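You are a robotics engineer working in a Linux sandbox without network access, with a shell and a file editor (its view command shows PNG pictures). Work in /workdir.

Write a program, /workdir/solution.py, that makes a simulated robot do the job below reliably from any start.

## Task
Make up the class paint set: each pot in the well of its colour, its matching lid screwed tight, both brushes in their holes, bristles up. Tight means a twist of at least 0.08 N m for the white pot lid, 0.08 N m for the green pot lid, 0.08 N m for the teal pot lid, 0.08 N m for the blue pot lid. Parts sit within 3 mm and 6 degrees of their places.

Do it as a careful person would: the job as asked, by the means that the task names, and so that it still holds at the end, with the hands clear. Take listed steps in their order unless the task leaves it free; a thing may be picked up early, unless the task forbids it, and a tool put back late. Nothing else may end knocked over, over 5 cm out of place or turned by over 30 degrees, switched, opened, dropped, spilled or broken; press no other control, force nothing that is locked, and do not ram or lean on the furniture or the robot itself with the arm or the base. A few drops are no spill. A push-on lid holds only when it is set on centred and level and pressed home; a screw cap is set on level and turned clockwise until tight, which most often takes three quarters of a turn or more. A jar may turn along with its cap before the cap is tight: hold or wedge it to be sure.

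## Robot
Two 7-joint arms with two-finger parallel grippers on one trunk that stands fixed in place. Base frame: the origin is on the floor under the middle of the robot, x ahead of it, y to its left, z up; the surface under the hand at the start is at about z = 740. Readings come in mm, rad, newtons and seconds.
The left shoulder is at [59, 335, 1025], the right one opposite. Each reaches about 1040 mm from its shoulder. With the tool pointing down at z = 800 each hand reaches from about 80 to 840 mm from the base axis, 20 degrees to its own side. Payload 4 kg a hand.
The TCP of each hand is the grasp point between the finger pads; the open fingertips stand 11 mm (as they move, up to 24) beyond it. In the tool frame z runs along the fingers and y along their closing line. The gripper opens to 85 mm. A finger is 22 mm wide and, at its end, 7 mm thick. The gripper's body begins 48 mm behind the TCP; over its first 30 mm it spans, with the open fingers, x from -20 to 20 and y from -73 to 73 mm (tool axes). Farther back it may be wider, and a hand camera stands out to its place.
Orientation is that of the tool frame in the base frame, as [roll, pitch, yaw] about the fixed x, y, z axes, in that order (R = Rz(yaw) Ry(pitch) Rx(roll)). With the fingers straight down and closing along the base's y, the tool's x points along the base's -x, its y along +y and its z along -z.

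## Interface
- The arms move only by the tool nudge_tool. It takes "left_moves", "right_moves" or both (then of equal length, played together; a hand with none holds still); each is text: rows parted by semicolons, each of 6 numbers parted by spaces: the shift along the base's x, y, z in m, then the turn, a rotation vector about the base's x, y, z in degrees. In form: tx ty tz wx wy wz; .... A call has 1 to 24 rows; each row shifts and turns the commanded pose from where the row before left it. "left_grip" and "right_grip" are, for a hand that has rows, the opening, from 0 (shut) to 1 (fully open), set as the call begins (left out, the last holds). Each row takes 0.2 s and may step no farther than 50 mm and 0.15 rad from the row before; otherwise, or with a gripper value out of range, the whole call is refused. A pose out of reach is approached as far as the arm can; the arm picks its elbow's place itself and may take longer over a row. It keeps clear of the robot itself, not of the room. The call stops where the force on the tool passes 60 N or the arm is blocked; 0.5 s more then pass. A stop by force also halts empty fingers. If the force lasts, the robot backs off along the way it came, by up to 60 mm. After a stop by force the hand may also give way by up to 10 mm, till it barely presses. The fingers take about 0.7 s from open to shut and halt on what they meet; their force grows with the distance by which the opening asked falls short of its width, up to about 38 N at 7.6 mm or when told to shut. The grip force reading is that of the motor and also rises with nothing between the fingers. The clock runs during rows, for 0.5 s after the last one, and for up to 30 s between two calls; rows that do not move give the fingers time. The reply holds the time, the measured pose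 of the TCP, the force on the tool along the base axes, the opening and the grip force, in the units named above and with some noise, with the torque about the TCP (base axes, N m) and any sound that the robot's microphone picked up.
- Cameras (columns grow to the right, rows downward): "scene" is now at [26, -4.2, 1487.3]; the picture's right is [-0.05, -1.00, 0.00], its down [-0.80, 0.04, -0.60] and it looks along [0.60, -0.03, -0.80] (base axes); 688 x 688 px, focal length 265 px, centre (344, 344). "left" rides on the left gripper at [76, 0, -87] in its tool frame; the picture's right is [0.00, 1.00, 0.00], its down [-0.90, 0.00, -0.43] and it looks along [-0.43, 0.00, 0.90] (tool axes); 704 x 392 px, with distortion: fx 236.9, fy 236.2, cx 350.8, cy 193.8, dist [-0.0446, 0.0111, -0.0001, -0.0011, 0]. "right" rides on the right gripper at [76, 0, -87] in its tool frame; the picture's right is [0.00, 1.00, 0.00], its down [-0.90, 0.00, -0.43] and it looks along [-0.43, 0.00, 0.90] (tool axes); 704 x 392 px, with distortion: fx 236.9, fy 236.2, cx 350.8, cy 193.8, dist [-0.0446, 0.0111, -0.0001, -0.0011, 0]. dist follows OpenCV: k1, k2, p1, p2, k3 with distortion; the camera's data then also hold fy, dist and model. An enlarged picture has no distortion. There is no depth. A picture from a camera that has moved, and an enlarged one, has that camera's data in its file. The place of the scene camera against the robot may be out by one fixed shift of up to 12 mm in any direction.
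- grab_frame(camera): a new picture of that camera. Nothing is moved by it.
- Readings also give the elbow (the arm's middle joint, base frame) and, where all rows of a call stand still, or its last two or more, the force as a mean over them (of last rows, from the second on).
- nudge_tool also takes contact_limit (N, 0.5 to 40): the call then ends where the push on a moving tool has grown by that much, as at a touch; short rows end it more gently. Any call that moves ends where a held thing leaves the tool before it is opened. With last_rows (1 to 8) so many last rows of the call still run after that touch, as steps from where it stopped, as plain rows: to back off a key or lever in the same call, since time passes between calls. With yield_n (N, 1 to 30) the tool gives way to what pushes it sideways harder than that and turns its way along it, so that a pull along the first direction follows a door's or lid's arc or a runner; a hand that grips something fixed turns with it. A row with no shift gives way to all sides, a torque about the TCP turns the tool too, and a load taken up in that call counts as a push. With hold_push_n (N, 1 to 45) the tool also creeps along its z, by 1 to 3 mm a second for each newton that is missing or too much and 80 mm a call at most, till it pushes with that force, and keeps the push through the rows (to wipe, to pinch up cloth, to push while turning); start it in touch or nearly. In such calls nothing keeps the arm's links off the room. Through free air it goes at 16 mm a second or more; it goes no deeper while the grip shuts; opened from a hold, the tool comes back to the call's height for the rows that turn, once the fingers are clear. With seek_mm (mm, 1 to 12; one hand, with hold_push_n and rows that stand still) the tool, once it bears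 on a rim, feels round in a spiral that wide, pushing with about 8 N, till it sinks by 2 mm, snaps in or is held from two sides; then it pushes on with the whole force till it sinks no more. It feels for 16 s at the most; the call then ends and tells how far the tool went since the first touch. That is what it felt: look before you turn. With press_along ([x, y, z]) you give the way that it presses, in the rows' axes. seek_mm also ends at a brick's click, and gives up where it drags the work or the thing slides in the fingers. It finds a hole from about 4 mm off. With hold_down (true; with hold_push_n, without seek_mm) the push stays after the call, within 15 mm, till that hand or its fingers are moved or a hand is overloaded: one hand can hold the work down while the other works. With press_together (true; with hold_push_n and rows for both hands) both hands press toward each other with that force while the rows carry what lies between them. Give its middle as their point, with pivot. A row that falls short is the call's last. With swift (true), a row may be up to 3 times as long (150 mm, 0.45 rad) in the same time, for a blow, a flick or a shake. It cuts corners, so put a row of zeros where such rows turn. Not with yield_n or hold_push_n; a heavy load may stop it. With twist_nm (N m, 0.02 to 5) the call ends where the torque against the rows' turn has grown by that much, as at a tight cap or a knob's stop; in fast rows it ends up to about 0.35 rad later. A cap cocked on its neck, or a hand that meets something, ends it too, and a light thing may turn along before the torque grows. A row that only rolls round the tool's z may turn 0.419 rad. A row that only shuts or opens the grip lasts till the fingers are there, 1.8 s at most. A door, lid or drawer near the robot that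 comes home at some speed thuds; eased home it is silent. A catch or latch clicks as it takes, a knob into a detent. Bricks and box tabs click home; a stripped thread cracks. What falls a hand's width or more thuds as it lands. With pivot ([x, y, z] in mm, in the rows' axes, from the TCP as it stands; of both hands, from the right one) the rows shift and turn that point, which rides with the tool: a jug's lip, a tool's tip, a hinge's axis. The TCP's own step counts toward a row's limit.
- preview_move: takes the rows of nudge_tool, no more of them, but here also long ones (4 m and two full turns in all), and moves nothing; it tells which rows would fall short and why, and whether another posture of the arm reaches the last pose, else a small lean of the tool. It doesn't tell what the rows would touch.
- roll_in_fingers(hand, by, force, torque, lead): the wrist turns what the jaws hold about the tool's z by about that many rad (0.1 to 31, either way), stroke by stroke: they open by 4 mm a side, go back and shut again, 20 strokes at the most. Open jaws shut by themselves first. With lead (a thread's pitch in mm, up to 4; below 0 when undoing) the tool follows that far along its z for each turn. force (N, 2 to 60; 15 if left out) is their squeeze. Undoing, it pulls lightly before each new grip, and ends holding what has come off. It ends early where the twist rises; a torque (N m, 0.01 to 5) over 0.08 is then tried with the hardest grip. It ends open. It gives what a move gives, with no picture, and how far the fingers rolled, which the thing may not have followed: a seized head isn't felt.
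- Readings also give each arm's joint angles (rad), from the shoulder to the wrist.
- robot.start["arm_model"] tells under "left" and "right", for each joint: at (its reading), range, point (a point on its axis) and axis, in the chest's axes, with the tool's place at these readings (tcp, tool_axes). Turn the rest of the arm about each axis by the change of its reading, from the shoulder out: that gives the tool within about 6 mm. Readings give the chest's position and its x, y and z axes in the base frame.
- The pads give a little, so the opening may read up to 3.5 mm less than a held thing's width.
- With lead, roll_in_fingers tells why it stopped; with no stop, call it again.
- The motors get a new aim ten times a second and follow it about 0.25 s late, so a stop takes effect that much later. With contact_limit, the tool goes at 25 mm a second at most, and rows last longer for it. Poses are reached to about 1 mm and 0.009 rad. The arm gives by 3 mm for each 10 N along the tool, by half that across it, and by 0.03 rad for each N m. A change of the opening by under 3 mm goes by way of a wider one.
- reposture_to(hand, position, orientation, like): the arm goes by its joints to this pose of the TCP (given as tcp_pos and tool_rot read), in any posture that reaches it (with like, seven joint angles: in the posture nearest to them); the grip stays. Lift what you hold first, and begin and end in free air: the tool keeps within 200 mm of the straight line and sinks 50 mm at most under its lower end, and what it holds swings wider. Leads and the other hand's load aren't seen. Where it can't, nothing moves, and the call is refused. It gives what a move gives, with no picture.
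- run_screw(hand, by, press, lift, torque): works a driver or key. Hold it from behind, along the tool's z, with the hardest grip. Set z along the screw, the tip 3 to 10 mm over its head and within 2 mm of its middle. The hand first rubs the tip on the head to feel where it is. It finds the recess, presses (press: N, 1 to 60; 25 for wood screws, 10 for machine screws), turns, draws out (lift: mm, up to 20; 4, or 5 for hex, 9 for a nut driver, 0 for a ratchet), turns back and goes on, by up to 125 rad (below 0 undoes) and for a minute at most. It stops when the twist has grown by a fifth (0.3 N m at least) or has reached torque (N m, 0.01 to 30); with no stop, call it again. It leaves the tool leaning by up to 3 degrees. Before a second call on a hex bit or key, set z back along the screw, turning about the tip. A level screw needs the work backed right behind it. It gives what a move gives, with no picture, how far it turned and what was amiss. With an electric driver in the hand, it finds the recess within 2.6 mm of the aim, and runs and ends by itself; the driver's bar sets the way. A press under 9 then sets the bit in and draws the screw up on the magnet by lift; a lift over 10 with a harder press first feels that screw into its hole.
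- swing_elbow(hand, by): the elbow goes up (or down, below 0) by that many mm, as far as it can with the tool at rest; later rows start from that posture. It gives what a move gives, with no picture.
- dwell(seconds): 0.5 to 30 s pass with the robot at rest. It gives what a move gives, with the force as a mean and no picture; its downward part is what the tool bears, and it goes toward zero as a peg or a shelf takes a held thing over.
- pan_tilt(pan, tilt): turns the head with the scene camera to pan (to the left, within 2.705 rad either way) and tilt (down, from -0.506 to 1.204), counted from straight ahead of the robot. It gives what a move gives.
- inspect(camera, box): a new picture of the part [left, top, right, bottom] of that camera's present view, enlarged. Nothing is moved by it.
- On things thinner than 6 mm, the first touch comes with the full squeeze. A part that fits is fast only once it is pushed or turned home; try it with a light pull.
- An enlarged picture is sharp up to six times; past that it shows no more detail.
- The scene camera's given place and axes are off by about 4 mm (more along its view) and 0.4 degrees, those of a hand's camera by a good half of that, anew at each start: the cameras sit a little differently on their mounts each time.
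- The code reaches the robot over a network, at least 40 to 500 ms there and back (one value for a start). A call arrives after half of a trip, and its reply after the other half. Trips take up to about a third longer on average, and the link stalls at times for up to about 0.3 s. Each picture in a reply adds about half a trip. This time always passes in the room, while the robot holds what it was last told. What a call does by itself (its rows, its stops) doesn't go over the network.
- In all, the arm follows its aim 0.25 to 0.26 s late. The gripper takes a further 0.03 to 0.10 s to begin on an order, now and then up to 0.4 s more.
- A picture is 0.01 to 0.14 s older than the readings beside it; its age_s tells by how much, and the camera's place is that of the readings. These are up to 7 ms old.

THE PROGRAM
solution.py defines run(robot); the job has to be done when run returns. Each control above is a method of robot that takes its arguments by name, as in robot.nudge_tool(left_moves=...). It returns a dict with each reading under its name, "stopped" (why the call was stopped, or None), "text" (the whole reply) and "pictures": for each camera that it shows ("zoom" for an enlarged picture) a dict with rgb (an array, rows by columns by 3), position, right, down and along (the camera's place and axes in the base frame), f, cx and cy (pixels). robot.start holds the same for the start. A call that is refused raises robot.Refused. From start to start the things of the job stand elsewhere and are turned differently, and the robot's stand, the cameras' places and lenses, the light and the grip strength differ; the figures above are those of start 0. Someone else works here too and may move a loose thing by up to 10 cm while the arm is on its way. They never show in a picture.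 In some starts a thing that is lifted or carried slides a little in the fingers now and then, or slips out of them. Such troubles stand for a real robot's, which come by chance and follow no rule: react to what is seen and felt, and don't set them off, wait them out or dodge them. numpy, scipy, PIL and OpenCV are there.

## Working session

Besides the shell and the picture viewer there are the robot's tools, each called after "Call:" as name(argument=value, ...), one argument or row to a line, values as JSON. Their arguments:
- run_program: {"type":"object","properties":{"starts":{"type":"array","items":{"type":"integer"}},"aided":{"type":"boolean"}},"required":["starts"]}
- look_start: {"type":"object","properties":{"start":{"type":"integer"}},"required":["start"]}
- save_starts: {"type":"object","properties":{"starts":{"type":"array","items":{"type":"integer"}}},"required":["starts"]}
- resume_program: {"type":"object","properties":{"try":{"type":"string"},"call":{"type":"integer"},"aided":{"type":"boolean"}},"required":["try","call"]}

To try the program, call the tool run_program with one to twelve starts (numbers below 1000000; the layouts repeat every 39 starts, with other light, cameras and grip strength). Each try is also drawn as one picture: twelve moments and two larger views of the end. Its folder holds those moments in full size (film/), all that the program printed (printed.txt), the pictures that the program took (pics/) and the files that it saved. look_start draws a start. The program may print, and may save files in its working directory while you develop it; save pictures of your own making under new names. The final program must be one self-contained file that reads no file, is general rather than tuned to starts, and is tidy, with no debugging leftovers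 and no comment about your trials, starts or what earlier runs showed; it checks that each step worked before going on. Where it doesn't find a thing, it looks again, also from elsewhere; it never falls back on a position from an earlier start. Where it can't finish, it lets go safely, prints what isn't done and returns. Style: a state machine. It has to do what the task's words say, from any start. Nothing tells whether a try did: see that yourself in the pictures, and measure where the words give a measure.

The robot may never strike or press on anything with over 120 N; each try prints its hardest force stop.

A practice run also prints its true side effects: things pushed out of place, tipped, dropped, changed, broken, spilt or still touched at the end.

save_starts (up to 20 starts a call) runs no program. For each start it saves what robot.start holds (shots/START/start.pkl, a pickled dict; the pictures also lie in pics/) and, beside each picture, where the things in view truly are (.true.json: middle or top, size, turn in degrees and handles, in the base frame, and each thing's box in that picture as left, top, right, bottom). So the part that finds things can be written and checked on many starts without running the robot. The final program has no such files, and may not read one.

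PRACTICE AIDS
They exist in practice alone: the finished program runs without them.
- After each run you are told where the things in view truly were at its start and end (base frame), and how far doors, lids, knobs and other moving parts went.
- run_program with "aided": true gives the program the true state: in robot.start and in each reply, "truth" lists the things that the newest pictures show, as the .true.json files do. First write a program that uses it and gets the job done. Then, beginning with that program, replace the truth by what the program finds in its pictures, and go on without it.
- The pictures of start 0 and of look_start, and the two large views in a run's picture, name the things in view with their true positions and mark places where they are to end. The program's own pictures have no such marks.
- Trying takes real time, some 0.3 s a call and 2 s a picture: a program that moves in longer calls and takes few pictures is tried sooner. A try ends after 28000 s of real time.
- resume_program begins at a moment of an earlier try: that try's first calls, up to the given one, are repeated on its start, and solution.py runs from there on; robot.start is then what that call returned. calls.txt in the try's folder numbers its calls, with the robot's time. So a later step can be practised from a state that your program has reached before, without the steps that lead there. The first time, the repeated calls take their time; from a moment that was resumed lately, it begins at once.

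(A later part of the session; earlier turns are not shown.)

View /workdir/runs/027_start122/film.png

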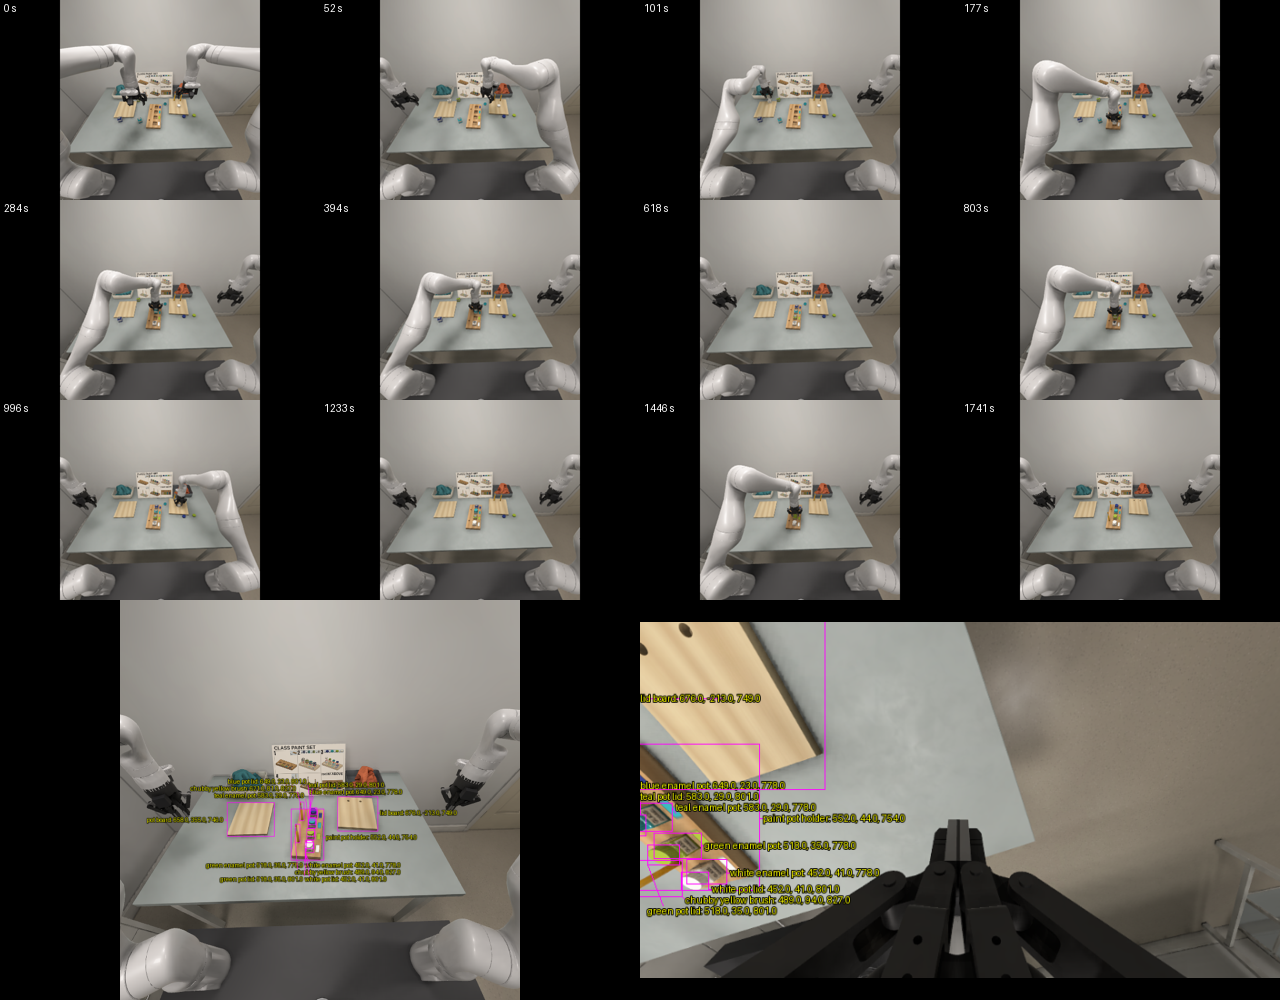

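```bash
cd /workdir && ls runs/027_start122 && for d in runs/027_*; do echo "== $d"; cat $d/printed.txt; done; sed -n 420,900p solution.py
```

```text
calls.txt
film
film.png
pics
printed.txt
solution.py
== runs/027_start114
pick, green pot: it has moved
== runs/027_start115
== runs/027_start116
pick, teal pot: it has moved
== runs/027_start117
== runs/027_start118
carry, white pot: it is not in the fingers
pick, white pot: it has moved
== runs/027_start119
== runs/027_start120
carry, teal pot: stopped in row 12 (left hand): the held thing left the tool; the commanded pose is now the measured one
pick, blue pot: it has moved
carry, teal lid: it is not in the fingers
== runs/027_start121
== runs/027_start122
insert, teal pot: the holder has moved
pick, teal lid: it has moved
carry, yellow brush: stopped in row 15 (right hand): the held thing left the tool; the commanded pose is now the measured one
== runs/027_start123
pick, green pot: it has moved
carry, teal pot: stopped in row 10 (left hand): the held thing left the tool; the commanded pose is now the measured one
== runs/027_start124
== runs/027_start125
carry, white pot: it is not in the fingers
pick, white pot: the arm cannot get there
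pick, white pot: the arm cannot get there
carry, blue lid: stopped in row 10 (right hand): the held thing left the tool; the commanded pose is now the measured one
        return cls(camera, rgb, lens, camera_pose(picture))

    @property
    def pose(self):
        return self.mount @ twisted(np.eye(4), self.camera.error) @ self.gaze

    @property
    def eye(self):
        return self.pose[:3, 3]

    def project(self, points):
        image = inward(self.pose, points) @ self.lens.T
        return image[..., :2] / np.maximum(image[..., 2:], 1.0)

    def cast(self, pixels, height):
        """Where the rays through these pixels meet a level plane."""
        pixels = np.concatenate([pixels, np.ones_like(pixels[..., :1])], -1)
        rays = pixels @ (self.pose[:3, :3] @ inverse(self.lens)).T
        return self.eye + rays * (height - self.eye[2]) / rays[..., 2:]

    def colours(self, points):
        return sample(self.rgb, self.project(points))

    def covers(self, points):
        return self.colours(points)[..., 1] > 0

    def shows(self, points, solids):
        seen, eye = self.covers(points), self.eye
        for solid in solids:
            seen &= ~solid.hides(eye, points, -0.9)
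        for solid in self.blinds:
            seen &= ~solid.hides(eye, points, 0.8)
        return seen

    def turned(self, rotation, focal, centre, size):
        """The picture that a camera at the same place with other axes would take."""
        lens = np.array([[focal, 0, centre[0]], [0, focal, centre[1]], [0, 0, 1]])
        change = self.pose[:3, :3].T @ rotation
        warp = self.lens @ change @ inverse(lens)
        shrink = self.lens[0, 0] / focal
        rgb = cv2.GaussianBlur(self.rgb, (0, 0), 0.4 * shrink) if shrink > 1.3 else self.rgb
        rgb = cv2.warpPerspective(rgb, warp, size, flags=cv2.INTER_LINEAR | cv2.WARP_INVERSE_MAP,
                                  borderMode=cv2.BORDER_REPLICATE)
        rgb *= cv2.warpPerspective(np.ones(self.rgb.shape[:2], np.uint8), warp, size,
                                   flags=cv2.INTER_NEAREST | cv2.WARP_INVERSE_MAP)[..., None]
        return View(self.camera, rgb, lens, self.mount, self.gaze @ frame(rotation=change), self.blinds)

    def around(self, point, radius, per_mm=2.0):
        """A cut-out that looks straight at the point."""
        way, half = point - self.eye, int(radius * per_mm)
        return self.turned(axes(self.pose[:3, 0], way), per_mm * norm(way), (half, half),
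                           (2 * half + 1, 2 * half + 1))

    def tensor(self):
        return in_strips(gradient_tensor, self.rgb)

    def ink(self):
        return in_strips(fine_print, self.rgb)

    def paint(self, colour):
        """Where the picture shows plain paint of this colour, from 0 to 1."""
        if self._paint[0] != colour:
            paint = in_strips(functools.partial(colour_mask, colour=colour), self.rgb)
            self._paint = colour, paint * (1 - self.ink) if colour == 'white' else paint
        return self._paint[1]


def edge_strength(tensor, nx, ny):
    """The contrast across an edge with this normal; none where the edge runs another way."""
    xx, xy, yy = np.moveaxis(tensor, -1, 0)
    across = xx * nx * nx + 2 * xy * nx * ny + yy * ny * ny
    return np.sqrt(np.maximum(across - 3 * (xx + yy - across), 0))


def saturate(strength):
    return strength ** 2 / (strength ** 2 + EDGE_HALF_STRENGTH ** 2)


def facing_edges(shape, eye):
    """Which of a shape's edge samples face an eye (or each of several), given in its frame."""
    edges = shape.edges
    a = eye @ edges[:, 6:9].T - dot(edges[:, :3], edges[:, 6:9])
    b = eye @ edges[:, 9:12].T - dot(edges[:, :3], edges[:, 9:12])
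    is_mark = dot(edges[:, 6:9], edges[:, 9:12]) > 0.999
    sharp = np.maximum(a, b) > is_mark * 0.25 * norm(eye)[..., None]
    return np.where(edges[:, 12] > 0, sharp, a * b < 0)


def match_edges(thing, view, solids, reach):
    """For each edge sample in sight: its place, its normal, the way to the edge seen, its worth."""
    eye = view.eye
    edges = thing.shape.edges[facing_edges(thing.shape, inward(thing.pose, eye))]
    points = outward(thing.pose, edges[:, :3])
    seen = view.shows(points, solids + thing.solids)
    points = points[seen]
    normals = np.cross(edges[seen, 3:6] @ thing.pose[:3, :3].T, unit(points - eye))
    length, normals = norm(normals), unit(normals)
    pixels = view.project(points)
    step = view.project(points + normals) - pixels
    tangent = unit(view.project(points + edges[seen, 3:6] @ thing.pose[:3, :3].T) - pixels)
    offsets = np.linspace(-reach, reach, 2 * int(max(10, 3 * reach)) + 1)
    tensors = sample(view.tensor, pixels[:, None] + step[:, None] * offsets[:, None])
    strength = edge_strength(tensors, -tangent[:, 1:], tangent[:, :1])
    strength = ndimage.gaussian_filter1d(strength, 0.2 / (offsets[1] - offsets[0]), mode='nearest')
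    is_peak = np.zeros(strength.shape, bool)
    is_peak[:, 1:-1] = (strength[:, 1:-1] >= strength[:, :-2]) & (strength[:, 1:-1] > strength[:, 2:])
    appeal = is_peak * np.sqrt(strength) * saturate(strength) * np.exp(-1.5 * (offsets / reach) ** 2)
    best = (np.arange(len(points)), appeal.argmax(-1))
    return points, normals, offsets[best[1]], saturate(strength[best]) * is_peak[best], length


def refine(things, views, solids=(), slack=FREE, reaches=(4, 2.5, 1.5, 1.2), cameras=(), home=None):
    """Moves the things, and these cameras on their mounts, till their edges lie on those seen.

    The slack tells how far a thing is likely to be from its home, or else from where it starts.
    """
    stiffness = np.concatenate([slack] * len(things) + [camera.slack for camera in cameras]) ** -2.0
    moved = np.concatenate([np.zeros(6) if home is None else twist_between(home, thing.pose) for thing in things]
                           + [camera.error for camera in cameras])
    for reach in reaches:
        rows, gaps, worths = [], [], []
        for (i, thing), view in itertools.product(enumerate(things), views):
            others = list(solids) + solids_of(other for other in things if other is not thing)
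            points, normals, gap, worth, length = match_edges(thing, view, others, reach)
            row = np.zeros((len(points), len(things) + len(cameras), 2, 3))
            row[:, i] = np.stack([normals, np.cross(points - thing.centre, normals)], 1)
            if view.camera in cameras:
                pull = np.stack([normals, np.cross(points - view.eye, normals)], 1)
                row[:, len(things) + cameras.index(view.camera)] = -pull @ view.mount[:3, :3]
            rows.append(row.reshape(len(points), len(moved)))
            gaps.append(gap)
            worths.append(worth * length)
        rows, gaps, worths = np.vstack(rows), np.concatenate(gaps), np.concatenate(worths)
        step = np.zeros(len(moved))
        for scale in reach * np.array([0.8, 0.4, 0.25]):
            weighted = rows.T * 4 * worths / (1 + ((gaps - rows @ step) / scale) ** 2) ** 2
            step = np.linalg.solve(weighted @ rows + np.diag(stiffness), weighted @ gaps - stiffness * moved)
        moved += step
        for thing, twist in zip(things, step.reshape(-1, 6)):
            thing.pose = twisted(thing.pose, twist)
        for camera, error in zip(cameras, moved.reshape(-1, 6)[len(things):]):
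            camera.error = error.copy()


def match_spots(thing, view, solids):
    """For each spot of paint or print in sight: how well it looks the part, how squarely it is seen."""
    points = outward(thing.pose, thing.shape.spots[:, :3])
    facing = dot(thing.shape.spots[:, 3:] @ thing.pose[:3, :3].T, unit(view.eye - points))
    pixels = view.project(points)
    return (np.where(thing.shape.is_ink, sample(view.ink, pixels), sample(view.paint(thing.colour), pixels)),
            np.maximum(facing, 0) * view.shows(points, solids + thing.solids))


Evidence = namedtuple('Evidence', 'gain edges surface')


def evidence(thing, views, solids=()):
    """How much speaks for the thing in all, and the shares of its edges and surface that show."""
    found, total = np.zeros(2), np.zeros(2)
    for view in views:
        _, _, gap, worth, length = match_edges(thing, view, list(solids), 1.5)
        found[0] += np.sum(length * worth * np.exp(-(gap / 1.1) ** 2))
        total[0] += np.sum(length)
        if len(thing.shape.spots):
            worth, area = match_spots(thing, view, list(solids))
            found[1] += np.sum(area * worth)
            total[1] += np.sum(area)
    return Evidence(np.sum(found - CHANCE * total), *((found + 1.5) / (total + 3)))


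# ----------------------------------------------------------------------------- finding things

WORK_LOW, WORK_HIGH = np.array([280, -680]), np.array([1000, 680])
FLIP = frame(rotation=DOWN)


def mosaic(views):
    """Joins pictures from one place into one that looks straight down at the table."""
    eye, per_mm = views[0].eye, 1.5
    centre = (WORK_HIGH - eye[:2])[::-1] * per_mm
    size = tuple(int(length * per_mm) for length in (WORK_HIGH - WORK_LOW)[::-1])
    straight_down = axes(-Y, -UP), per_mm * (eye[2] - TABLE_Z), centre, size
    whole = views[0].turned(*straight_down)
    for view in views[1:]:
        np.copyto(whole.rgb, view.turned(*straight_down).rgb, where=whole.rgb == 0)
    return whole


def attitudes(tilts, step, spins=(0,)):
    """Rotations whose z axis leans by each of the tilts to all sides. All angles are degrees."""
    return np.array([Rotation.from_euler('ZYZ', (way, tilt, spin), degrees=True).as_matrix()
                     for tilt in tilts for spin in spins for way in
                     np.linspace(0, 360, int(360 * np.sin(np.radians(tilt)) / step) + 1, endpoint=False)])


ATTITUDES = {POT: attitudes([*range(0, 136, 15), 180], 15, range(0, 90, 15)),
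             LID: attitudes(range(0, 181, 10), 10),
             BRUSH: attitudes([0, 4, 8, 12, 80, 90, 100], 3),
             HOLDER: attitudes([0], 1, range(0, 360, 3)),
             POT_BOARD: attitudes([0], 1, range(0, 180, 3)),
             LID_BOARD: attitudes([0], 1, range(0, 180, 3))}


def template_gains(thing, view, rotations, shifts, cell):
    """A rough measure of the evidence for the thing in each rotation and at each shift."""
    shape, eye = thing.shape, view.eye
    stride = max(round(cell * view.lens[0, 0] / inward(view.pose, thing.centre)[2]), 1)
    edges = (cv2.dilate(saturate(edge_strength(view.tensor, -ty, tx)), np.ones((stride | 1,) * 2))
             for tx, ty, _ in compass(16)[:8].astype(np.float32))
    surfaces = [view.paint(thing.colour), view.ink] if len(shape.spots) else []
    layers = np.stack([cv2.GaussianBlur(layer, (0, 0), 0.4 * stride)[::stride, ::stride] - (CHANCE + 0.1)
                       for layer in itertools.chain(edges, surfaces)])

    def cells(pixels):
        return np.rint(pixels / stride).astype(int) @ (1, layers.shape[2])

    moves, move_of = np.unique(cells(view.project(thing.centre + shifts) - view.project(thing.centre)),
                               return_inverse=True)
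    eyes = (eye - thing.centre) @ rotations
    features = np.vstack([shape.edges[:, :6], shape.spots])
    squareness = unit(eyes) @ shape.spots[:, 3:].T
    which, index = np.nonzero(np.hstack([facing_edges(shape, eyes), squareness > 0.1]))
    for solid in shape.solids:
        seen = ~solid.hides(eyes[which], features[index, :3], -0.9)
        which, index = which[seen], index[seen]
    offsets, ways = np.einsum('nij,nkj->kni', rotations[which], features[index].reshape(-1, 2, 3))
    pixels = view.project(thing.centre + offsets)
    tx, ty = (view.project(thing.centre + offsets + ways) - pixels).T
    cosine, is_edge = ways @ unit(eye - thing.centre), index < len(shape.edges)
    layer = np.where(is_edge, np.rint(np.arctan2(ty, tx) * 8 / np.pi).astype(int) % 8,
                     8 + np.r_[np.zeros(len(shape.edges), int), shape.is_ink][index])
    weights = np.where(is_edge, np.sqrt(np.abs(1 - cosine ** 2)), cosine).astype(np.float32)
    places, ends = cells(pixels) + layer * layers[0].size, np.searchsorted(which, range(1, len(rotations)))
    return np.array([weight @ layers.take(place[:, None] + moves, mode='clip')
                     for weight, place in zip(np.split(weights, ends), np.split(places, ends))])[:, move_of]


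def best_guesses(thing, views, rotations, shifts, cell, count):
    """The likeliest poses among those given, with axes that differ."""
    gains = sum(template_gains(thing, view, rotations, shifts, cell) for view in views)
    best, guesses = gains.max(1), []
    while len(guesses) < count and np.isfinite(best).any():
        k = best.argmax()
        guesses.append(thing.at(frame(thing.centre + shifts[gains[k].argmax()], rotations[k])))
        best[angle_between(rotations[:, :, 2], rotations[k, :, 2]) < 0.45] = -np.inf
    return guesses


def fit_slab(shape, view, centres, rotations=None):
    """The best fit of the holder or a board with its middle at one of these places."""
    middle = np.r_[centres.mean(0)[:2], TABLE_Z + shape.solids[0].half[2]]
    rotations = ATTITUDES[shape] if rotations is None else rotations
    slab, = best_guesses(Thing(shape, frame(middle)), [view], rotations, level(centres - middle), 4, 1)
    refine([slab], [view], slack=SLIDING, reaches=(6, 4, 2.5, 1.5))
    return slab


def looks_flipped(lid, views, solids=()):
    """Whether the face taken for a lid's top is its hollow, which is dark just inside the rim."""
    pairs, vote = compass(48)[:, None] * np.array([[15.6], [13.1]]), 0.0
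    for view in views:
        facing = lid.axis @ unit(view.eye - lid.centre)
        points = outward(lid.pose, pairs + UP * 6.5 * np.sign(facing))
        points = points[view.shows(points, solids).all(1)]
        if abs(facing) > 0.2 and len(points) > len(pairs) / 3:
            rim, inside = np.log(view.colours(points).max(-1)).T
            vote += facing * (0.33 - np.percentile(rim - inside, 75))
    return vote < 0


def locate(thing, views, solids, shifts):
    """The best fit of a part, in any attitude, near the place where it is thought to be."""
    views = [view.around(thing.centre, thing.shape.radius + norm(shifts).max() + 5) for view in views]
    rotations = ATTITUDES[thing.shape]
    guesses = best_guesses(thing, views, rotations[is_flat(rotations)], shifts, 2, 3)
    guesses += best_guesses(thing, views, rotations[~is_flat(rotations)], shifts, 2, 4)
    slack = FREE if len(views) > 1 else RESTING
    for guess in guesses:
        if slack is RESTING:
            guess.pose = set_down(guess, views[0].eye, solids)
        if guess.shape is LID and guess.axis @ thing.axis < 0:
            guess.pose = guess.pose @ FLIP
        refine([guess], views, solids, slack)
        if guess.shape is LID and looks_flipped(guess, views, solids):
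            guess.pose = guess.pose @ FLIP
            refine([guess], views, solids, slack, (1.5, 1.2))
        guess.evidence = evidence(guess, views, solids)
    return max(guesses, key=merit)


def locate_held(part, views):
    """The best fit of a part between the pads, in the tool's frame. Most likely it has not slid."""
    views = [view.around(part.centre, part.shape.radius + 25, scale) for view, scale in zip(views, (3, 2))]
    home, pads, guesses = part.pose, 12 * UP, [part.at(part.pose)]
    shifts = grid(range(-20, 21, 2), [0], range(-14, HOVER[part.shape] + 3, 2))
    for lean in np.radians(range(-30, 31, 5)):
        swung = part.at(frame(pads, turn(lean * Y)) @ shifted(home, -pads))
        guesses += best_guesses(swung, views, swung.pose[None, :3, :3], shifts, 2, 1)
    for guess in [part, *guesses]:
        refine([guess], views, (), HELD_FAST if guess is part else HELD_LOOSELY, (4, 2.5, 1.5, 1, 1), home=home)
        guess.evidence = evidence(guess, views)
    best = max(guesses, key=lambda guess: guess.evidence.gain - norm(twist_between(home, guess.pose) / HELD_LOOSELY))
    best = best if best.evidence.gain > 1.1 * part.evidence.gain + 2 else part
    if best.shape is LID and looks_flipped(best, views[:1]):
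        best.pose = best.pose @ FLIP
    return best


def is_flat(pose):
    """Whether a part in this attitude stands on an end or lies on a side."""
    return np.abs(pose[..., 2, :3]).max(-1) > 0.995


def merit(guess):
    """Of two fits about as good, the one that rests flat is the likelier, the more so if upright."""
    return guess.evidence.gain * (1 + 0.06 * is_flat(guess.pose) + 0.05 * (guess.axis[2] > 0.99))


def set_down(thing, eye, solids):
    """Slides a thing along its line of sight to where it rests on the table, or on or in a slab."""
    ray, skin = (eye - thing.centre) / (eye - thing.centre)[2], thing.skin
    lifts = TABLE_Z - skin[:, 2].min() + np.arange(0, 30, 2)
    if thing.shape is BRUSH and thing.axis[2] > 0.9:
        return shifted(thing.pose, ray * (lifts[0] + 6))
    trials = skin + lifts[:, None, None] * ray
    depths = np.max([0 * lifts] + [-solid.distance(trials).min(-1) for solid in solids
                                   if solid.half[0] > 50], axis=0)
    return shifted(thing.pose, ray * lifts[np.argmin(depths + 0.25 * lifts)])


def silhouettes(view, things, margin):
    mask = np.zeros(view.rgb.shape[:2], np.uint8)
    for thing in things:
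        cv2.fillConvexPoly(mask, cv2.convexHull(view.project(thing.skin).astype(np.int32)), 1)
    return cv2.dilate(mask, np.ones((2 * margin + 1,) * 2)) > 0


class Backdrop:
    """What stands behind the work, known by its long foot edges: a step with a leaning wall on it."""
    STEP, LEAN = 64.0, 0.25

    def __init__(self, view, slabs):
        x = np.arange(max(slab.centre[0] for slab in slabs) + 50, WORK_HIGH[0], 2 / 3)
        self.y = np.arange(WORK_LOW[1], WORK_HIGH[1], 2)
        edges = saturate(1.5 * edge_strength(view.tensor, 0, 1)) * ~silhouettes(view, slabs, 12)
        edges = sample(edges, view.project(grid(x, self.y, [TABLE_Z])).reshape(len(x), -1, 2))
        is_long = cv2.blur(cv2.dilate(edges, np.ones((7, 1))), (50, 1)) > 0.65
        front = np.where(is_long, x[:, None] + 2, WORK_HIGH[0]).min(0)
        front = np.minimum(front, np.percentile(front, 30) + 20)
        self.x = np.minimum(ndimage.grey_opening(front, 80), ndimage.minimum_filter1d(front, 43) + 2)

    def distance(self, points):
        height, depth = points[..., 2] - TABLE_Z, points[..., 0] - np.interp(points[..., 1], self.y, self.x)
        return np.minimum(np.maximum(-depth, height - self.STEP), self.LEAN * height - depth)

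    def foreground(self, view):
        """The pixels of a view from above that show the table in front of it."""
        foot = view.project(np.stack([self.x - 6, self.y, np.full(len(self.y), TABLE_Z)], -1))[::-1]
        rows, columns = np.indices(view.rgb.shape[:2], sparse=True)
        return rows > np.interp(columns, *foot.T)


def colour_spots(view, shape, colour, is_open):
    """The pixels round which a colour is gathered, leaving out areas too large for a part."""
    mask = (view.paint(colour) > 0.3) & is_open
    mask = cv2.morphologyEx(mask.astype(np.uint8), cv2.MORPH_OPEN, np.ones((5, 5)))
    _, blobs, stats, _ = cv2.connectedComponentsWithStats(mask)
    mask[stats[blobs, cv2.CC_STAT_AREA] > 12000] = 0
    size = min(shape.radius, 45)
    density, spots = cv2.GaussianBlur(mask.astype(np.float32), (0, 0), 0.7 * size), []
    while len(spots) < 6 and density.max() * size ** 2 > 45:
        spots.append(np.array(cv2.minMaxLoc(density)[3]))
        cv2.circle(density, spots[-1], int(2 * size), 0, -1)
    return spots


def sightings(view, shape, colour, is_open, solids):
    """The fair fits of a part at the places of its colour in a view from above."""
    reach = {POT: 22, LID: 14, BRUSH: 50}[shape]
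    shifts = grid(range(-reach, reach + 1, 2), range(-reach, reach + 1, 2), [0])
    heights = (TABLE_Z + 12, TABLE_Z + 81) if shape is BRUSH else (TABLE_Z + 0.7 * shape.radius,)
    fits = [locate(Thing(shape, frame(view.cast(spot, height)), colour), [view], solids, shifts)
            for spot in colour_spots(view, shape, colour, is_open) for height in heights]
    return [fit for fit in fits if fit.evidence.edges > 0.38 and fit.evidence.surface > 0.25
            and fit.evidence.gain > (10 if shape is LID else 20)]


# ----------------------------------------------------------------------------------- the arms

UPPER_ARM, FOREARM, HAND = 420.8, 314.4, 310.0
HAND_CAMERA = frame((76, 0, -87), axes(Y, np.array([-0.43, 0, 0.90])))
MAX_ROWS, ROW_TURN = 24, 0.14
SAFE_Z, PARK_Z = 960.0, 1000.0


class Mishap(Exception):
    """A step did not go as it should."""


def tool_solids(opening):
    """The hand in the tool's frame: first the fingers, then the body, the camera and the wrist."""
    face, tip = opening / 2, np.interp(opening, (0, 34, 50, 85), (24, 23.5, 22.5, 11))
    fingers = [Solid.box((-half, side * face, back), (half, side * (face + thick), front))
               for half, thick, back, front in ((11, 7.5, tip - 38, tip), (8, 15, tip - 38, tip - 7),
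                                                (8, 24, tip - 38, tip - 24), (19.5, 34, -48, tip - 37))
               for side in (-1, 1)]
    return fingers + [Solid.box((-20, -70, -97), (20, 70, -48)), Solid.rod(38, -140, -85),
                      Solid.box((-55, -17, -122), (-33, 17, -84)), Solid.box((64, -15, -118), (98, 15, -82)),
                      Solid.box((30, -46, -165), (78, 46, -135)), Solid.rod(46, -350, -135)]


def steps_along(start, path, length):
    """The shifts and turns, each short enough for a row, that lead through the poses of a path."""
    steps = []
    for a, b in zip([start, *path], path):
        twist = twist_between(a, b)
        count = int(max(norm(twist[:3]) / length, norm(twist[3:]) / ROW_TURN)) + 1
        steps += [twist / count] * count
    return steps


def rows_text(steps):
    return '; '.join(' '.join(f'{value:.5f}' for value in np.r_[step[:3] / 1000, np.degrees(step[3:])])
                     for step in steps)


class Arm:
    def __init__(self, robot, side):
        self.robot, self.side, self.camera = robot, side, Camera(robot, side)
        sign = 1 if side == 'left' else -1
        self.shoulder = np.array([60.0, 330 * sign, 1025])
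        self.joint_signs = np.array([-sign, 1, sign, 1, sign, 1, sign])
        self.rest = self.facing_out(np.array([480, 510 * sign, PARK_Z]))
        near, far = np.array([self.shoulder, self.rest[:3, 3]]) * (1, -1, 1)
        self.other_arm = Solid(frame((near + far) / 2, axes(far - near, UP)), (norm(far - near) / 2, 0, 400))
        self.is_parked = False
        self.read(robot.start)
        self.aim = self.pose

    def read(self, reply):
        def reading(name):
            return np.array(reply[f'{self.side}_{name}'], float)

        self.pose = frame(reading('tcp_pos'), Rotation.from_euler('xyz', reading('tool_rot')).as_matrix())
        self.joints = reading('joint angles') * self.joint_signs
        self.opening, self.squeeze = float(reading('opening')), float(reading('gripper_force'))

    def wrist(self, poses):
        """The way from the shoulder to the wrist."""
        return poses[..., :3, 3] - HAND * poses[..., :3, 2] - self.shoulder

    def pose_for(self, joints):
        links = np.array(list(itertools.accumulate(turn(joints[:, None] * ([UP, Y] * 4)[:7]), np.matmul)))
        return frame(self.shoulder + (UPPER_ARM, FOREARM, HAND) @ links[1::2, :, 2], links[-1] * (-1, -1, 1))

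    def joints_for(self, poses):
        """The joint angles that reach each pose with the elbow up."""
        wrist = self.wrist(poses)
        span = np.clip(norm(wrist), 120, UPPER_ARM + FOREARM - 0.1)
        bearing = np.arctan2(wrist[..., 1], wrist[..., 0])
        elbow = np.arccos((span ** 2 - UPPER_ARM ** 2 - FOREARM ** 2) / (2 * UPPER_ARM * FOREARM))
        pitch = angle_between(wrist, UP) - np.arcsin(FOREARM * np.sin(elbow) / span)
        forearm = Rotation.from_euler('ZY', np.stack([bearing, pitch + elbow], -1))
        hand = (forearm.inv().as_matrix() @ poses[..., :3, :3] * (-1, -1, 1)).T
        swivel = np.arctan(hand[2, 1] / (hand[2, 0] + 1e-9))
        bend = np.arctan2(hand[2, 0] * np.cos(swivel) + hand[2, 1] * np.sin(swivel), hand[2, 2])
        roll = np.arctan2(hand[0, 1] - hand[1, 0], hand[0, 0] + hand[1, 1]) - swivel
        roll = (roll + np.pi) % (2 * np.pi) - np.pi
        return np.stack([bearing, pitch, 0 * pitch, elbow, swivel, bend, roll], -1)

    def strain(self, poses):
        """A cost for each pose that grows toward the joints' limits and is infinite beyond."""
        _, pitch, _, elbow, _, bend, roll = self.joints_for(poses).T
        cost = (0.1 * abs(roll) + 0.4 * (roll / 2.7) ** 6 + 0.02 / elbow ** 2 + 0.5 * (elbow / 2.42) ** 12
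                + 0.3 * np.exp(-(bend / 0.2) ** 2) + np.exp(-(pitch / 0.2) ** 2))
        room = np.minimum(*map(self.other_arm.distance, (poses[..., :3, 3], self.shoulder + self.wrist(poses))))
        is_within = (pitch > 0.1) & (elbow > 0.25) & (elbow < 2.42) & (abs(bend) < 1.92) & (abs(roll) < 2.7)
        return np.where(is_within & (room > 220), cost, np.inf)
```

```bash
cd /workdir && sed -n 900,1330p solution.py
```

```text
    def facing_out(self, position, roll=0.0):
        """The pose with the fingers down and, but for the roll, the camera away from the shoulder."""
        return frame(position, axes(position - self.shoulder, -UP) @ turn(roll * UP))

    def within_reach(self, pose):
        """The pose, leaning so that the arm need not stretch or fold fully, nor stand its upper half upright."""
        hinge = unit(np.cross(-UP, pose[:3, 3] - self.shoulder))
        trials = np.array([twisted(pose, np.r_[0, 0, 0, hinge * lean])
                           for lean in sorted(np.arange(-30, 46) / 50, key=abs)])
        span, pitch = norm(self.wrist(trials)), self.joints_for(trials)[:, 1]
        shortfall = np.max([span - 722, 300 - span, 100 * (0.25 - pitch)], axis=0, initial=0)
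        return trials[shortfall.argmin()]

    def path_to(self, goal, height):
        """Up to this height, across with the joints turning evenly, and down to the goal."""
        start, end = self.aim[:3, 3], goal[:3, 3]
        rise, fall = UP * max(height - start[2], 0), UP * max(height - end[2], 0)
        path = [shifted(self.aim, rise / 2)]
        for position, joints in zip(np.linspace(start + rise, end + fall, 6),
                                    np.linspace(self.joints, self.joints_for(goal), 6)):
            path.append(frame(position, self.pose_for(joints)[:3, :3]))
        return [self.within_reach(pose) for pose in [*path, shifted(goal, fall / 2)]] + [goal]

    def can_follow(self, path):
        steps = [twist_between(a, b) for a, b in zip([self.aim, *path], path)]
        reply = self.robot.preview_move(**{f'{self.side}_moves': rows_text(steps)})
        return not any('fall short' in key for key in reply)

    def send(self, steps, opening=None, **options):
        """Plays rows. Gives the reason why they were stopped, if they were."""
        self.is_parked = False
        if opening is not None:
            options[f'{self.side}_grip'] = float(np.clip(opening / 85, 0, 1))
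        for first in range(0, len(steps), MAX_ROWS):
            rows = steps[first:first + MAX_ROWS]
            reply = self.robot.nudge_tool(**{f'{self.side}_moves': rows_text(rows)}, **options)
            self.read(reply)
            stop = reply['stopped'] or next((key for key in reply if 'out of reach' in key), None)
            if stop or 'hold_push_n' in options:
                self.aim = self.pose
                return stop
            for row in rows:
                self.aim = twisted(self.aim, row)
            self.aim = twisted(self.aim, twist_between(self.aim, self.pose) / 2)
        return None

    def move(self, *path, opening=None, pace=40):
        stop = self.send(steps_along(self.aim, path, pace) + [np.zeros(6)], opening)
        if stop:
            raise Mishap(stop)

    def feel(self, pose, force, pace=5):
        """Moves slowly toward a pose, and tells whether something was met on the way."""
        return bool(self.send(steps_along(self.aim, [pose], pace), contact_limit=force))

    def twist(self, steps, torque):
        """Turns what the fingers hold, and tells whether it came to resist with this torque."""
        stop = self.send(steps, twist_nm=torque)
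        if stop and 'torque' not in stop:
            raise Mishap(stop)
        return bool(stop)

        self.send([np.zeros(6)] * 2, opening)

    def reposture(self, pose, joints):
        """Goes by the joints to a pose, in the posture nearest to these angles. Tells whether it could."""
        with contextlib.suppress(self.robot.Refused):
            self.read(self.robot.reposture_to(
                hand=self.side, position=pose[:3, 3].tolist(), like=(joints * self.joint_signs).tolist(),
                orientation=Rotation.from_matrix(pose[:3, :3]).as_euler('xyz').tolist()))
            self.aim = self.pose
            return True
        return False

    def park(self):
        """Takes the arm out of the head camera's sight, and into its easiest posture."""
        if self.is_parked:
            return
        if self.pose[2, 3] < PARK_Z - 10:
            self.send(steps_along(self.aim, self.path_to(self.rest, PARK_Z)[:2], 40))
        path = self.path_to(self.rest, PARK_Z)
        if self.can_follow(path):
            self.move(*path)
        self.unwind()
        self.is_parked = True

    def unwind(self):
        """Brings the joints toward their angles at rest, a few at a time, till the way there is free."""
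        easiest, chance = self.joints_for(self.rest), np.random.default_rng(0)
        for _ in range(80):
            if self.reposture(self.rest, easiest):
                return
            joints = self.joints + np.clip(easiest - self.joints, -0.8, 0.8) * chance.integers(2, size=7)
            if self.pose_for(joints)[2, 3] > PARK_Z:
                self.reposture(self.pose_for(joints), joints)
        raise Mishap('the arm is wound up')

    def look(self, point, radius):
        view = self.camera.zoom(self.pose @ HAND_CAMERA, point, radius)
        view.mount[:3, 3] = (self.pose @ HAND_CAMERA)[:3, 3]
        view.blinds = [solid.at(self.pose) for solid in tool_solids(self.opening)[:9]]
        return view


# ------------------------------------------------------------------------- what is on the table

POTS = [(POT, colour) for colour in COLOURS]
LIDS = [(LID, colour) for colour in COLOURS]
BRUSHES = [(BRUSH, 'yellow', number) for number in range(len(HOLES))]
PARTS = BRUSHES + POTS + LIDS
PATCH = slab_shape('patch', (19, 9, 0.1))

Goal = namedtuple('Goal', 'pose entry')


class World:
    """Where the things are believed to be. A part's key begins with its shape and its colour."""

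    def __init__(self, view, look_again):
        self.look_again = look_again
        self.holder = self.find_slab(HOLDER, view, -300, 300)
        middle = self.holder.centre[1]
        self.slabs = [self.holder, self.find_slab(POT_BOARD, view, middle + 100, 520),
                      self.find_slab(LID_BOARD, view, -520, middle - 100)]
        patches = view.colours(outward(self.holder.pose, PATCHES[:, None] + 0.6 * PATCH.skin))
        self.well_colours = max(itertools.permutations(COLOURS), key=lambda order: sum(
            has_colour(patch, colour).mean() for patch, colour in zip(patches, order)))
        self.backdrop, self.parts, self.ghosts = None, {}, []

    def find_slab(self, shape, first_view, right, left):
        """Finds the holder or a board between two sides, looking again from elsewhere if need be."""
        places = grid(range(380, 800, 4), np.arange(right, left, 4), [TABLE_Z])
        for view in itertools.chain([first_view], self.look_again(places.mean(0))):
            slab = fit_slab(shape, view, places)
            scaled = slab.at(slab.pose)
            refine([scaled], [view], slack=SLIDING + (0, 0, 10, 0.01, 0.01, 0), reaches=(6, 4, 2.5, 1.5))
            if evidence(scaled, [view]).edges > 0.45:
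                return slab
        raise Mishap(f'the {shape.name} is not to be seen')

    def others(self, thing=None):
        return [other for other in [*self.slabs, *self.parts.values()] if other is not thing]

    def is_vacant(self, pose, part=None):
        return all(norm(other.centre - pose[:3, 3]) > 20 for other in self.others(part))

    def seats(self, part):
        """Where a part is to be put: a pot's well, the neck of a lid's pot, a brush's free holes."""
        if part.shape is BRUSH:
            seats = [Goal(self.holder.pose @ frame(hole + UP * (75 - HOLE_DEPTH)), HOLE_DEPTH) for hole in HOLES]
            return [seat for seat in seats if self.is_vacant(seat.pose, part)]
        floor = WELLS[self.well_colours.index(part.colour)] - WELL_DEPTH * UP
        height, entry = (26, WELL_DEPTH) if part.shape is POT else (52 + 6.5 - LID_OVERLAP, LID_OVERLAP)
        return [Goal(self.holder.pose @ frame(floor + height * UP), entry)]

    def is_seated(self, key):
        part = self.parts.get(key)
        if part is None or angle_between(part.axis, UP) > np.radians(6):
            return False
        if part.shape is LID:
            return self.is_set_on(part)
        foot = UP * part.shape.skin[:, 2].min()
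        offsets = [outward(part.pose, foot) - outward(seat.pose, foot) for seat in self.seats(part)]
        return any(norm(offset[:2]) < 3 and abs(offset[2]) < 3 for offset in offsets)

    def is_set_on(self, lid):
        """Whether a lid is round the neck of its pot. Nothing else bears it at this height."""
        seat, = self.seats(lid)
        offset = inward(seat.pose, lid.centre)
        return lid.axis[2] > 0.95 and norm(offset[:2]) < 12 and -3 - THREAD_TRAVEL < offset[2] < 3.5

    def move_slab(self, slab, pose):
        """What sits in the holder goes along with it."""
        for key in [key for key in self.parts if slab is self.holder and self.is_seated(key)]:
            self.parts[key].pose = pose @ inverse(slab.pose) @ self.parts[key].pose
        slab.pose = pose

    def refit(self, thing, view):
        """A copy of the thing, slid to where this view shows it, or None if it is not there."""
        copy, solids = thing.at(thing.pose), solids_of(self.others(thing))
        refine([copy], [view], solids, SLIDING)
        copy.evidence = evidence(copy, [view], solids)
        return copy if copy.evidence.edges > 0.42 else None

    def update(self, view, held=None):
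        """Checks each thing against the head camera's view, and looks for those that are missing.

        A lid that is on its neck vouches for the pot that it hides.
        """
        for slab in self.slabs:
            seen = self.refit(slab, view) or self.find_slab(slab.shape, view, *slab.centre[1] + (-130, 130))
            if norm(seen.skin - slab.skin).max() > 2:
                self.move_slab(slab, seen.pose)
        for key in LIDS + POTS + BRUSHES:
            part = self.parts.get(key, held)
            if part is held or (key in POTS and self.is_seated(key) and self.is_seated((LID, part.colour))):
                continue
            seen = self.refit(part, view)
            if seen is None:
                del self.parts[key]
            elif norm(seen.centre - part.centre) > 4:
                part.pose = seen.pose
        self.seek(view)

    def seek(self, view):
        """Looks for the missing parts in a view from above, the white ones last."""
        missing = [key for key in PARTS if key not in self.parts]
        patches = [Thing(PATCH, self.holder.pose @ frame(place)) for place in PATCHES]
        for key in sorted(missing, key=lambda key: key[1] == 'white'):
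            is_open = ~silhouettes(view, [*patches, *self.parts.values(), *self.ghosts], 4)
            is_open &= self.backdrop.foreground(view)
            guesses = self.in_seats(view, *key[:2]) or sightings(view, *key[:2], is_open, solids_of(self.others()))
            if guesses:
                self.parts[key] = max(guesses, key=merit)

    def in_seats(self, view, shape, colour):
        """The clear fits of a part in its seats or, for a brush, in the holes of the lid board."""
        part = Thing(shape, None, colour)
        poses = [seat.pose for seat in self.seats(part)]
        poses += [self.slabs[2].pose @ frame(hole * (side, side, 1) + UP * (75 - BOARD_HOLE_DEPTH))
                  for hole in BOARD_HOLES for side in (-1, 1) if shape is BRUSH]
        fits = [self.refit(part.at(pose), view) for pose in poses if self.is_vacant(pose)]
        return [fit for fit in fits if fit and fit.evidence.edges > 0.6 and fit.evidence.surface > 0.6]

    def settle(self, part):
        """Evens out the measured pose of a part that stands or lies flat on the table or a slab."""
        ways = [UP, -UP, *(compass(4) if part.shape is POT else [unit(level(part.pose[2, :3]))])]
        top = part.pose[:3, :3] @ max(ways, key=lambda way: way @ part.pose[2, :3])
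        flat = part.at(frame(part.centre, swing(top, UP) @ part.pose[:3, :3]))
        floor = max([TABLE_Z] + [2 * slab.centre[2] - TABLE_Z for slab in self.slabs
                                 if slab.solids[0].distance(np.r_[part.centre[:2], slab.centre[2]]) < 2])
        drop = flat.skin[:, 2].min() - floor
        if angle_between(top, UP) < np.radians(6) and abs(drop) < 3.5:
            part.pose = shifted(flat.pose, -drop * UP)

    def gaps(self, points, margins, part):
        """How near the points come to the table, the backdrop and each other thing, in margins."""
        margins = np.broadcast_to(margins, len(points))
        gaps = [((points[:, 2] - TABLE_Z) / margins).min(), (self.backdrop.distance(points) / margins).min()]
        for thing in self.others(part):
            near = norm(points - thing.centre) < thing.shape.radius + 20
            if near.any():
                gaps.append(min((solid.distance(points[near]) / margins[near]).min() for solid in thing.solids))
        return np.array(gaps)

    def free_places(self, part, count=4):
        """Roomy places on the near part of the table."""
        places = grid(range(410, 571, 20), range(-300, 301, 20), [TABLE_Z])
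        room = np.min([solid.distance(places) for solid in solids_of(self.others(part))], 0) - part.shape.radius
        worth = np.where(room >= min(12, room.max()), np.minimum(room, 70) - 0.1 * np.abs(places[:, 1]), -np.inf)
        chosen = []
        while len(chosen) < count and np.isfinite(worth).any():
            chosen.append(places[worth.argmax()])
            worth[norm(places - chosen[-1]) < 110] = -np.inf
        return chosen


# ---------------------------------------------------------------------------- choosing grips

PLAY, DRAG = 9.0, 35.0
MAX_TILT = np.radians(62)
REGRIP_COST, USUAL_GRIP_COST = 2.2, 1.2
BODY_CORNERS = np.vstack([solid.skin(60) for solid in tool_solids(45)[8:]])
SPINS = {shape: np.array([frame(rotation=axes(way, UP)) for way in compass(count)])
         for shape, count in ((POT, 4), (LID, 24), (BRUSH, 24))}


class Hold:
    """A way to hold a shape: across a width, with the pads on a zone, from several directions."""

    def __init__(self, width, standoff, zone, rotations, offsets):
        self.width, self.standoff = width, standoff
        self.grips = np.array([backed_off(frame(zone.mean(0), rotation), 20) for rotation in rotations])
        self.offsets = np.array([frame(offset) for offset in offsets])
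        self.looseness = np.array([[self.pad_cost(inward(grip @ offset, zone)) for offset in self.offsets]
                                   for grip in self.grips]) + 0.4 * abs(rotations[0][2, 1])
        solids = tool_solids(width + PLAY) + tool_solids(width)[:2]
        tool = np.vstack([solid.skin(4 - min(solid.pose[2, 3], 0) / 16) for solid in solids])
        self.sweep = np.vstack([tool, tool[tool[:, 2] < -40][::2] - standoff * UP])
        self.margins = np.interp(self.sweep[:, 2], (-100, 10), (5, 1.3))

    @staticmethod
    def pad_cost(zone):
        """The cost of a grip whose pads cover little of the zone, given in the tool's frame."""
        inset = np.minimum(11 - np.abs(zone[:, 0]), 23.5 - zone[:, 2])
        share = np.clip(inset / 4, 0, 1).mean()
        return 0.4 / share + 0.02 * abs(zone[:, 0].mean()) if share > 0.35 else np.inf


def crosswise(limit):
    """Tool axes that close along the part's y and come at it from up to this far off its top."""
    return [turn(Y * np.radians(lean)) @ DOWN for lean in range(-limit, limit + 1, 10)]


def lengthwise(ways):
    """Tool axes that close along the part's axis and come at it along these ways."""
    return [axes(np.cross(sign * UP, way), way) for way in ways for sign in (-1, 1)]


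HOLDS = {
    POT: [Hold(36, 45, grid(range(-8, 9, 2), [0], range(-6, 13, 2)), crosswise(180),
               grid((-6, 0, 6), [0], (-4, 0, 4))),
          Hold(36, 45, grid(range(-8, 9, 2), [0], range(-24, -11, 2)), crosswise(180), grid((-6, 0, 6), [0], (-4, 4))),
          Hold(52, 45, compass(16) * 7, lengthwise(compass(24)[:6]), grid((-7, 0, 7), [0], (1, 5)))],
    LID: [Hold(34, 40, grid([0], [0], range(-6, 7)), crosswise(180),
               grid(range(-8, 9, 2), [0], (-3, -1.8, -0.5, 4))),
          Hold(13, 45, compass(16) * 7, lengthwise([X]), grid([0], [0], (1, 5)))],
    BRUSH: [Hold(11.5, 80, grid([0], [0], range(15, 22)), crosswise(120), grid((-8, 0, 8), [0], (-1, 3)))]}
FINGERTIPS = Hold(0, 40, np.zeros((1, 3)), crosswise(40), [])

Pick = namedtuple('Pick', 'arm hold pose')


def resting_goals(part, places):
    """The part on an end or on its side at each place, to be gripped anew."""
    standing = {POT: [axes(X, UP), axes(X + Y, UP)], LID: [axes(X, UP), DOWN], BRUSH: []}
    rotations = [axes(UP, way) for way in compass(8)] + standing[part.shape]
    return [Goal(frame(place - UP * (part.shape.skin @ rotation[2]).min(), rotation), 0)
            for place in places for rotation in rotations]


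class Planner:
    """Chooses how to take up one part and where to put it, so that it gets to its seat."""

    def __init__(self, world, arms, part, shunned, may_seat=True):
        self.world, self.arms, self.part, self.shunned = world, arms, part, shunned
        self.goals = world.seats(part) * may_seat + resting_goals(part, world.free_places(part))
        self.targets = np.array([goal.pose for goal in self.goals])[:, None] @ SPINS[part.shape]
        self.ways = [(arm, hold, *way) for arm in arms for hold in HOLDS[part.shape]
                     for way in zip(hold.grips, hold.looseness)]
        self.efforts = np.array([self.placing_costs(*way[:3]).min(1) for way in self.ways])
        self.to_go = np.array([0.0 if goal.entry else 50.0 for goal in self.goals])
        for _ in range(3):
            onward = self.efforts + (self.efforts + self.to_go).min(1, keepdims=True)
            self.to_go = np.minimum(self.to_go, REGRIP_COST + onward.min(0))

    def awkwardness(self, arm, hold, poses, max_slant=0.75):
        """What tool poses, and the ways in and out, cost the arm, leaving aside the things on the table."""
        tilt, slant = angle_between(poses[..., :3, 2], -UP), np.abs(poses[..., 2, 1])
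        is_fair = (tilt < MAX_TILT) & (slant < max_slant)
        fair, costs = poses[is_fair], np.where(is_fair, 0.6 * tilt ** 2 + 0.3 * tilt + 2 * slant ** 2, np.inf)
        if len(fair):
            lowest = (fair[:, 2, :3] @ BODY_CORNERS.T).min(1) + fair[:, 2, 3]
            ends = fair, backed_off(fair, hold.standoff), shifted(fair, (HOVER[self.part.shape] + 12) * UP)
            strain = np.max([arm.strain(end) for end in ends], 0)
            costs[is_fair] += np.where(lowest > TABLE_Z + 6, strain, np.inf)
        for pose in [pose for owner, pose in self.shunned if owner is arm]:
            unlike = 2 * np.sum((fair - pose)[:, :3, :3] ** 2, (1, 2)) + (norm((fair - pose)[:, :3, 3]) / 30) ** 2
            costs[is_fair] += 1.5 * np.exp(-unlike)
        return costs

    def placing_costs(self, arm, hold, grip):
        """The awkwardness at each goal and spin. A part held by its ends cannot be seated."""
        costs = self.awkwardness(arm, hold, self.targets @ grip, 0.2)
        costs[[goal.entry > 0 and hold is not HOLDS[self.part.shape][0] for goal in self.goals]] = np.inf
        return costs

    def crowding(self, hold, pose, is_placing=False):
        """The cost of the hand's nearness to things. Placing, the fingers may reach the table first."""
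        gaps = self.world.gaps(outward(pose, hold.sweep), hold.margins, self.part)[is_placing:]
        return np.sum(2 * np.maximum(gaps ** -2.0 - 0.15, 0)) if gaps.min() > 0.6 else np.inf

    def roomiest(self, hold, poses, costs, limit, is_placing=False):
        """The least cost under the limit once crowding is counted, and the index of that pose."""
        best = np.inf, None
        for index in zip(*np.unravel_index(np.argsort(costs, None)[:60], costs.shape)):
            if costs[index] + 0.05 >= min(limit, best[0]):
                break
            cost = costs[index] + self.crowding(hold, poses[index], is_placing)
            best = (cost, index) if cost < best[0] else best
        return best

    def placing(self, arm, hold, grip, limit=np.inf):
        """The cost of the best goal for the part in this grip, and the index of goal and spin."""
        costs = self.placing_costs(arm, hold, grip) + self.to_go[:, None]
        return self.roomiest(hold, self.targets @ grip, costs, limit, True)

    def picking(self, pose):
        """The least cost of seating the part from this pose, and the pick to begin with."""
        spins, options, best = pose @ SPINS[self.part.shape], [], (np.inf, None)
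        for (arm, hold, grip, looseness), then in zip(self.ways, (self.efforts + self.to_go).min(1)):
            first = self.awkwardness(arm, hold, spins @ grip)
            options += [(first + loose, then, arm, hold, grip @ offset)
                        for offset, loose in zip(hold.offsets, looseness) if first.min() + loose + then < np.inf]
        for first, then, arm, hold, grip in sorted(options, key=lambda option: option[0].min() + option[1]):
            cost, index = self.roomiest(hold, spins @ grip, first, best[0] - then)
            cost += self.placing(arm, hold, grip, best[0] - cost)[0] if cost + then < best[0] else np.inf
            if cost < best[0]:
                best = cost, Pick(arm, hold, spins[index] @ grip)
        return best

    def destination(self, arm, hold, grip):
        """The best goal, if any, for the part in this grip. A resting place must leave room to go on from."""
        for _ in range(12):
            _, index = self.placing(arm, hold, grip)
            if index is None:
                return None
            goal = Goal(self.targets[index], self.goals[index[0]].entry)
            to_go = 0 if goal.entry else min(self.picking(goal.pose)[0] + REGRIP_COST - USUAL_GRIP_COST, 50)
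            if to_go <= self.to_go[index[0]]:
                break
            self.to_go[index[0]] = to_go
        return goal

    def dragging(self):
        """The arm, its pose with the fingertips on top of the part, and a shift toward open ground."""
        part, best = self.part, (np.inf, None, None)
        top = np.r_[part.centre[:2], part.skin[norm(level(part.skin - part.centre)) < 10, 2].max()]
        poses = frame(top) @ SPINS[LID][:, None] @ FINGERTIPS.grips
        for arm in self.arms:
            cost, index = self.roomiest(FINGERTIPS, poses, self.awkwardness(arm, FINGERTIPS, poses), best[0])
            best = (cost, arm, poses[index]) if cost < best[0] else best
        if best[1] is None:
            raise Mishap('no hand has room to touch it')
        homeward = unit(self.world.free_places(part)[0] - part.centre)

        def worth(way):
            return 8 * way @ homeward + sum(min(self.world.gaps(part.skin + way * length, 1, part)[1:].min(), 30)
                                            for length in (DRAG / 3, DRAG))

        return *best[1:], DRAG * max(compass(24), key=worth)

    def stroke(self):
        """The arm, and its poses in clockwise order, for one stroke of screwing a lid."""
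        hold, best = HOLDS[LID][0], (np.inf, None, None)
        for arm, lean in itertools.product(self.arms, range(-30, 31, 10)):
            grip = frame(rotation=turn(Y * np.radians(lean)) @ DOWN) @ frame((lean / 4, 0, -20.5))
            poses = frame(self.part.centre) @ SPINS[LID][::-1] @ grip
            costs = self.awkwardness(arm, hold, poses)
```

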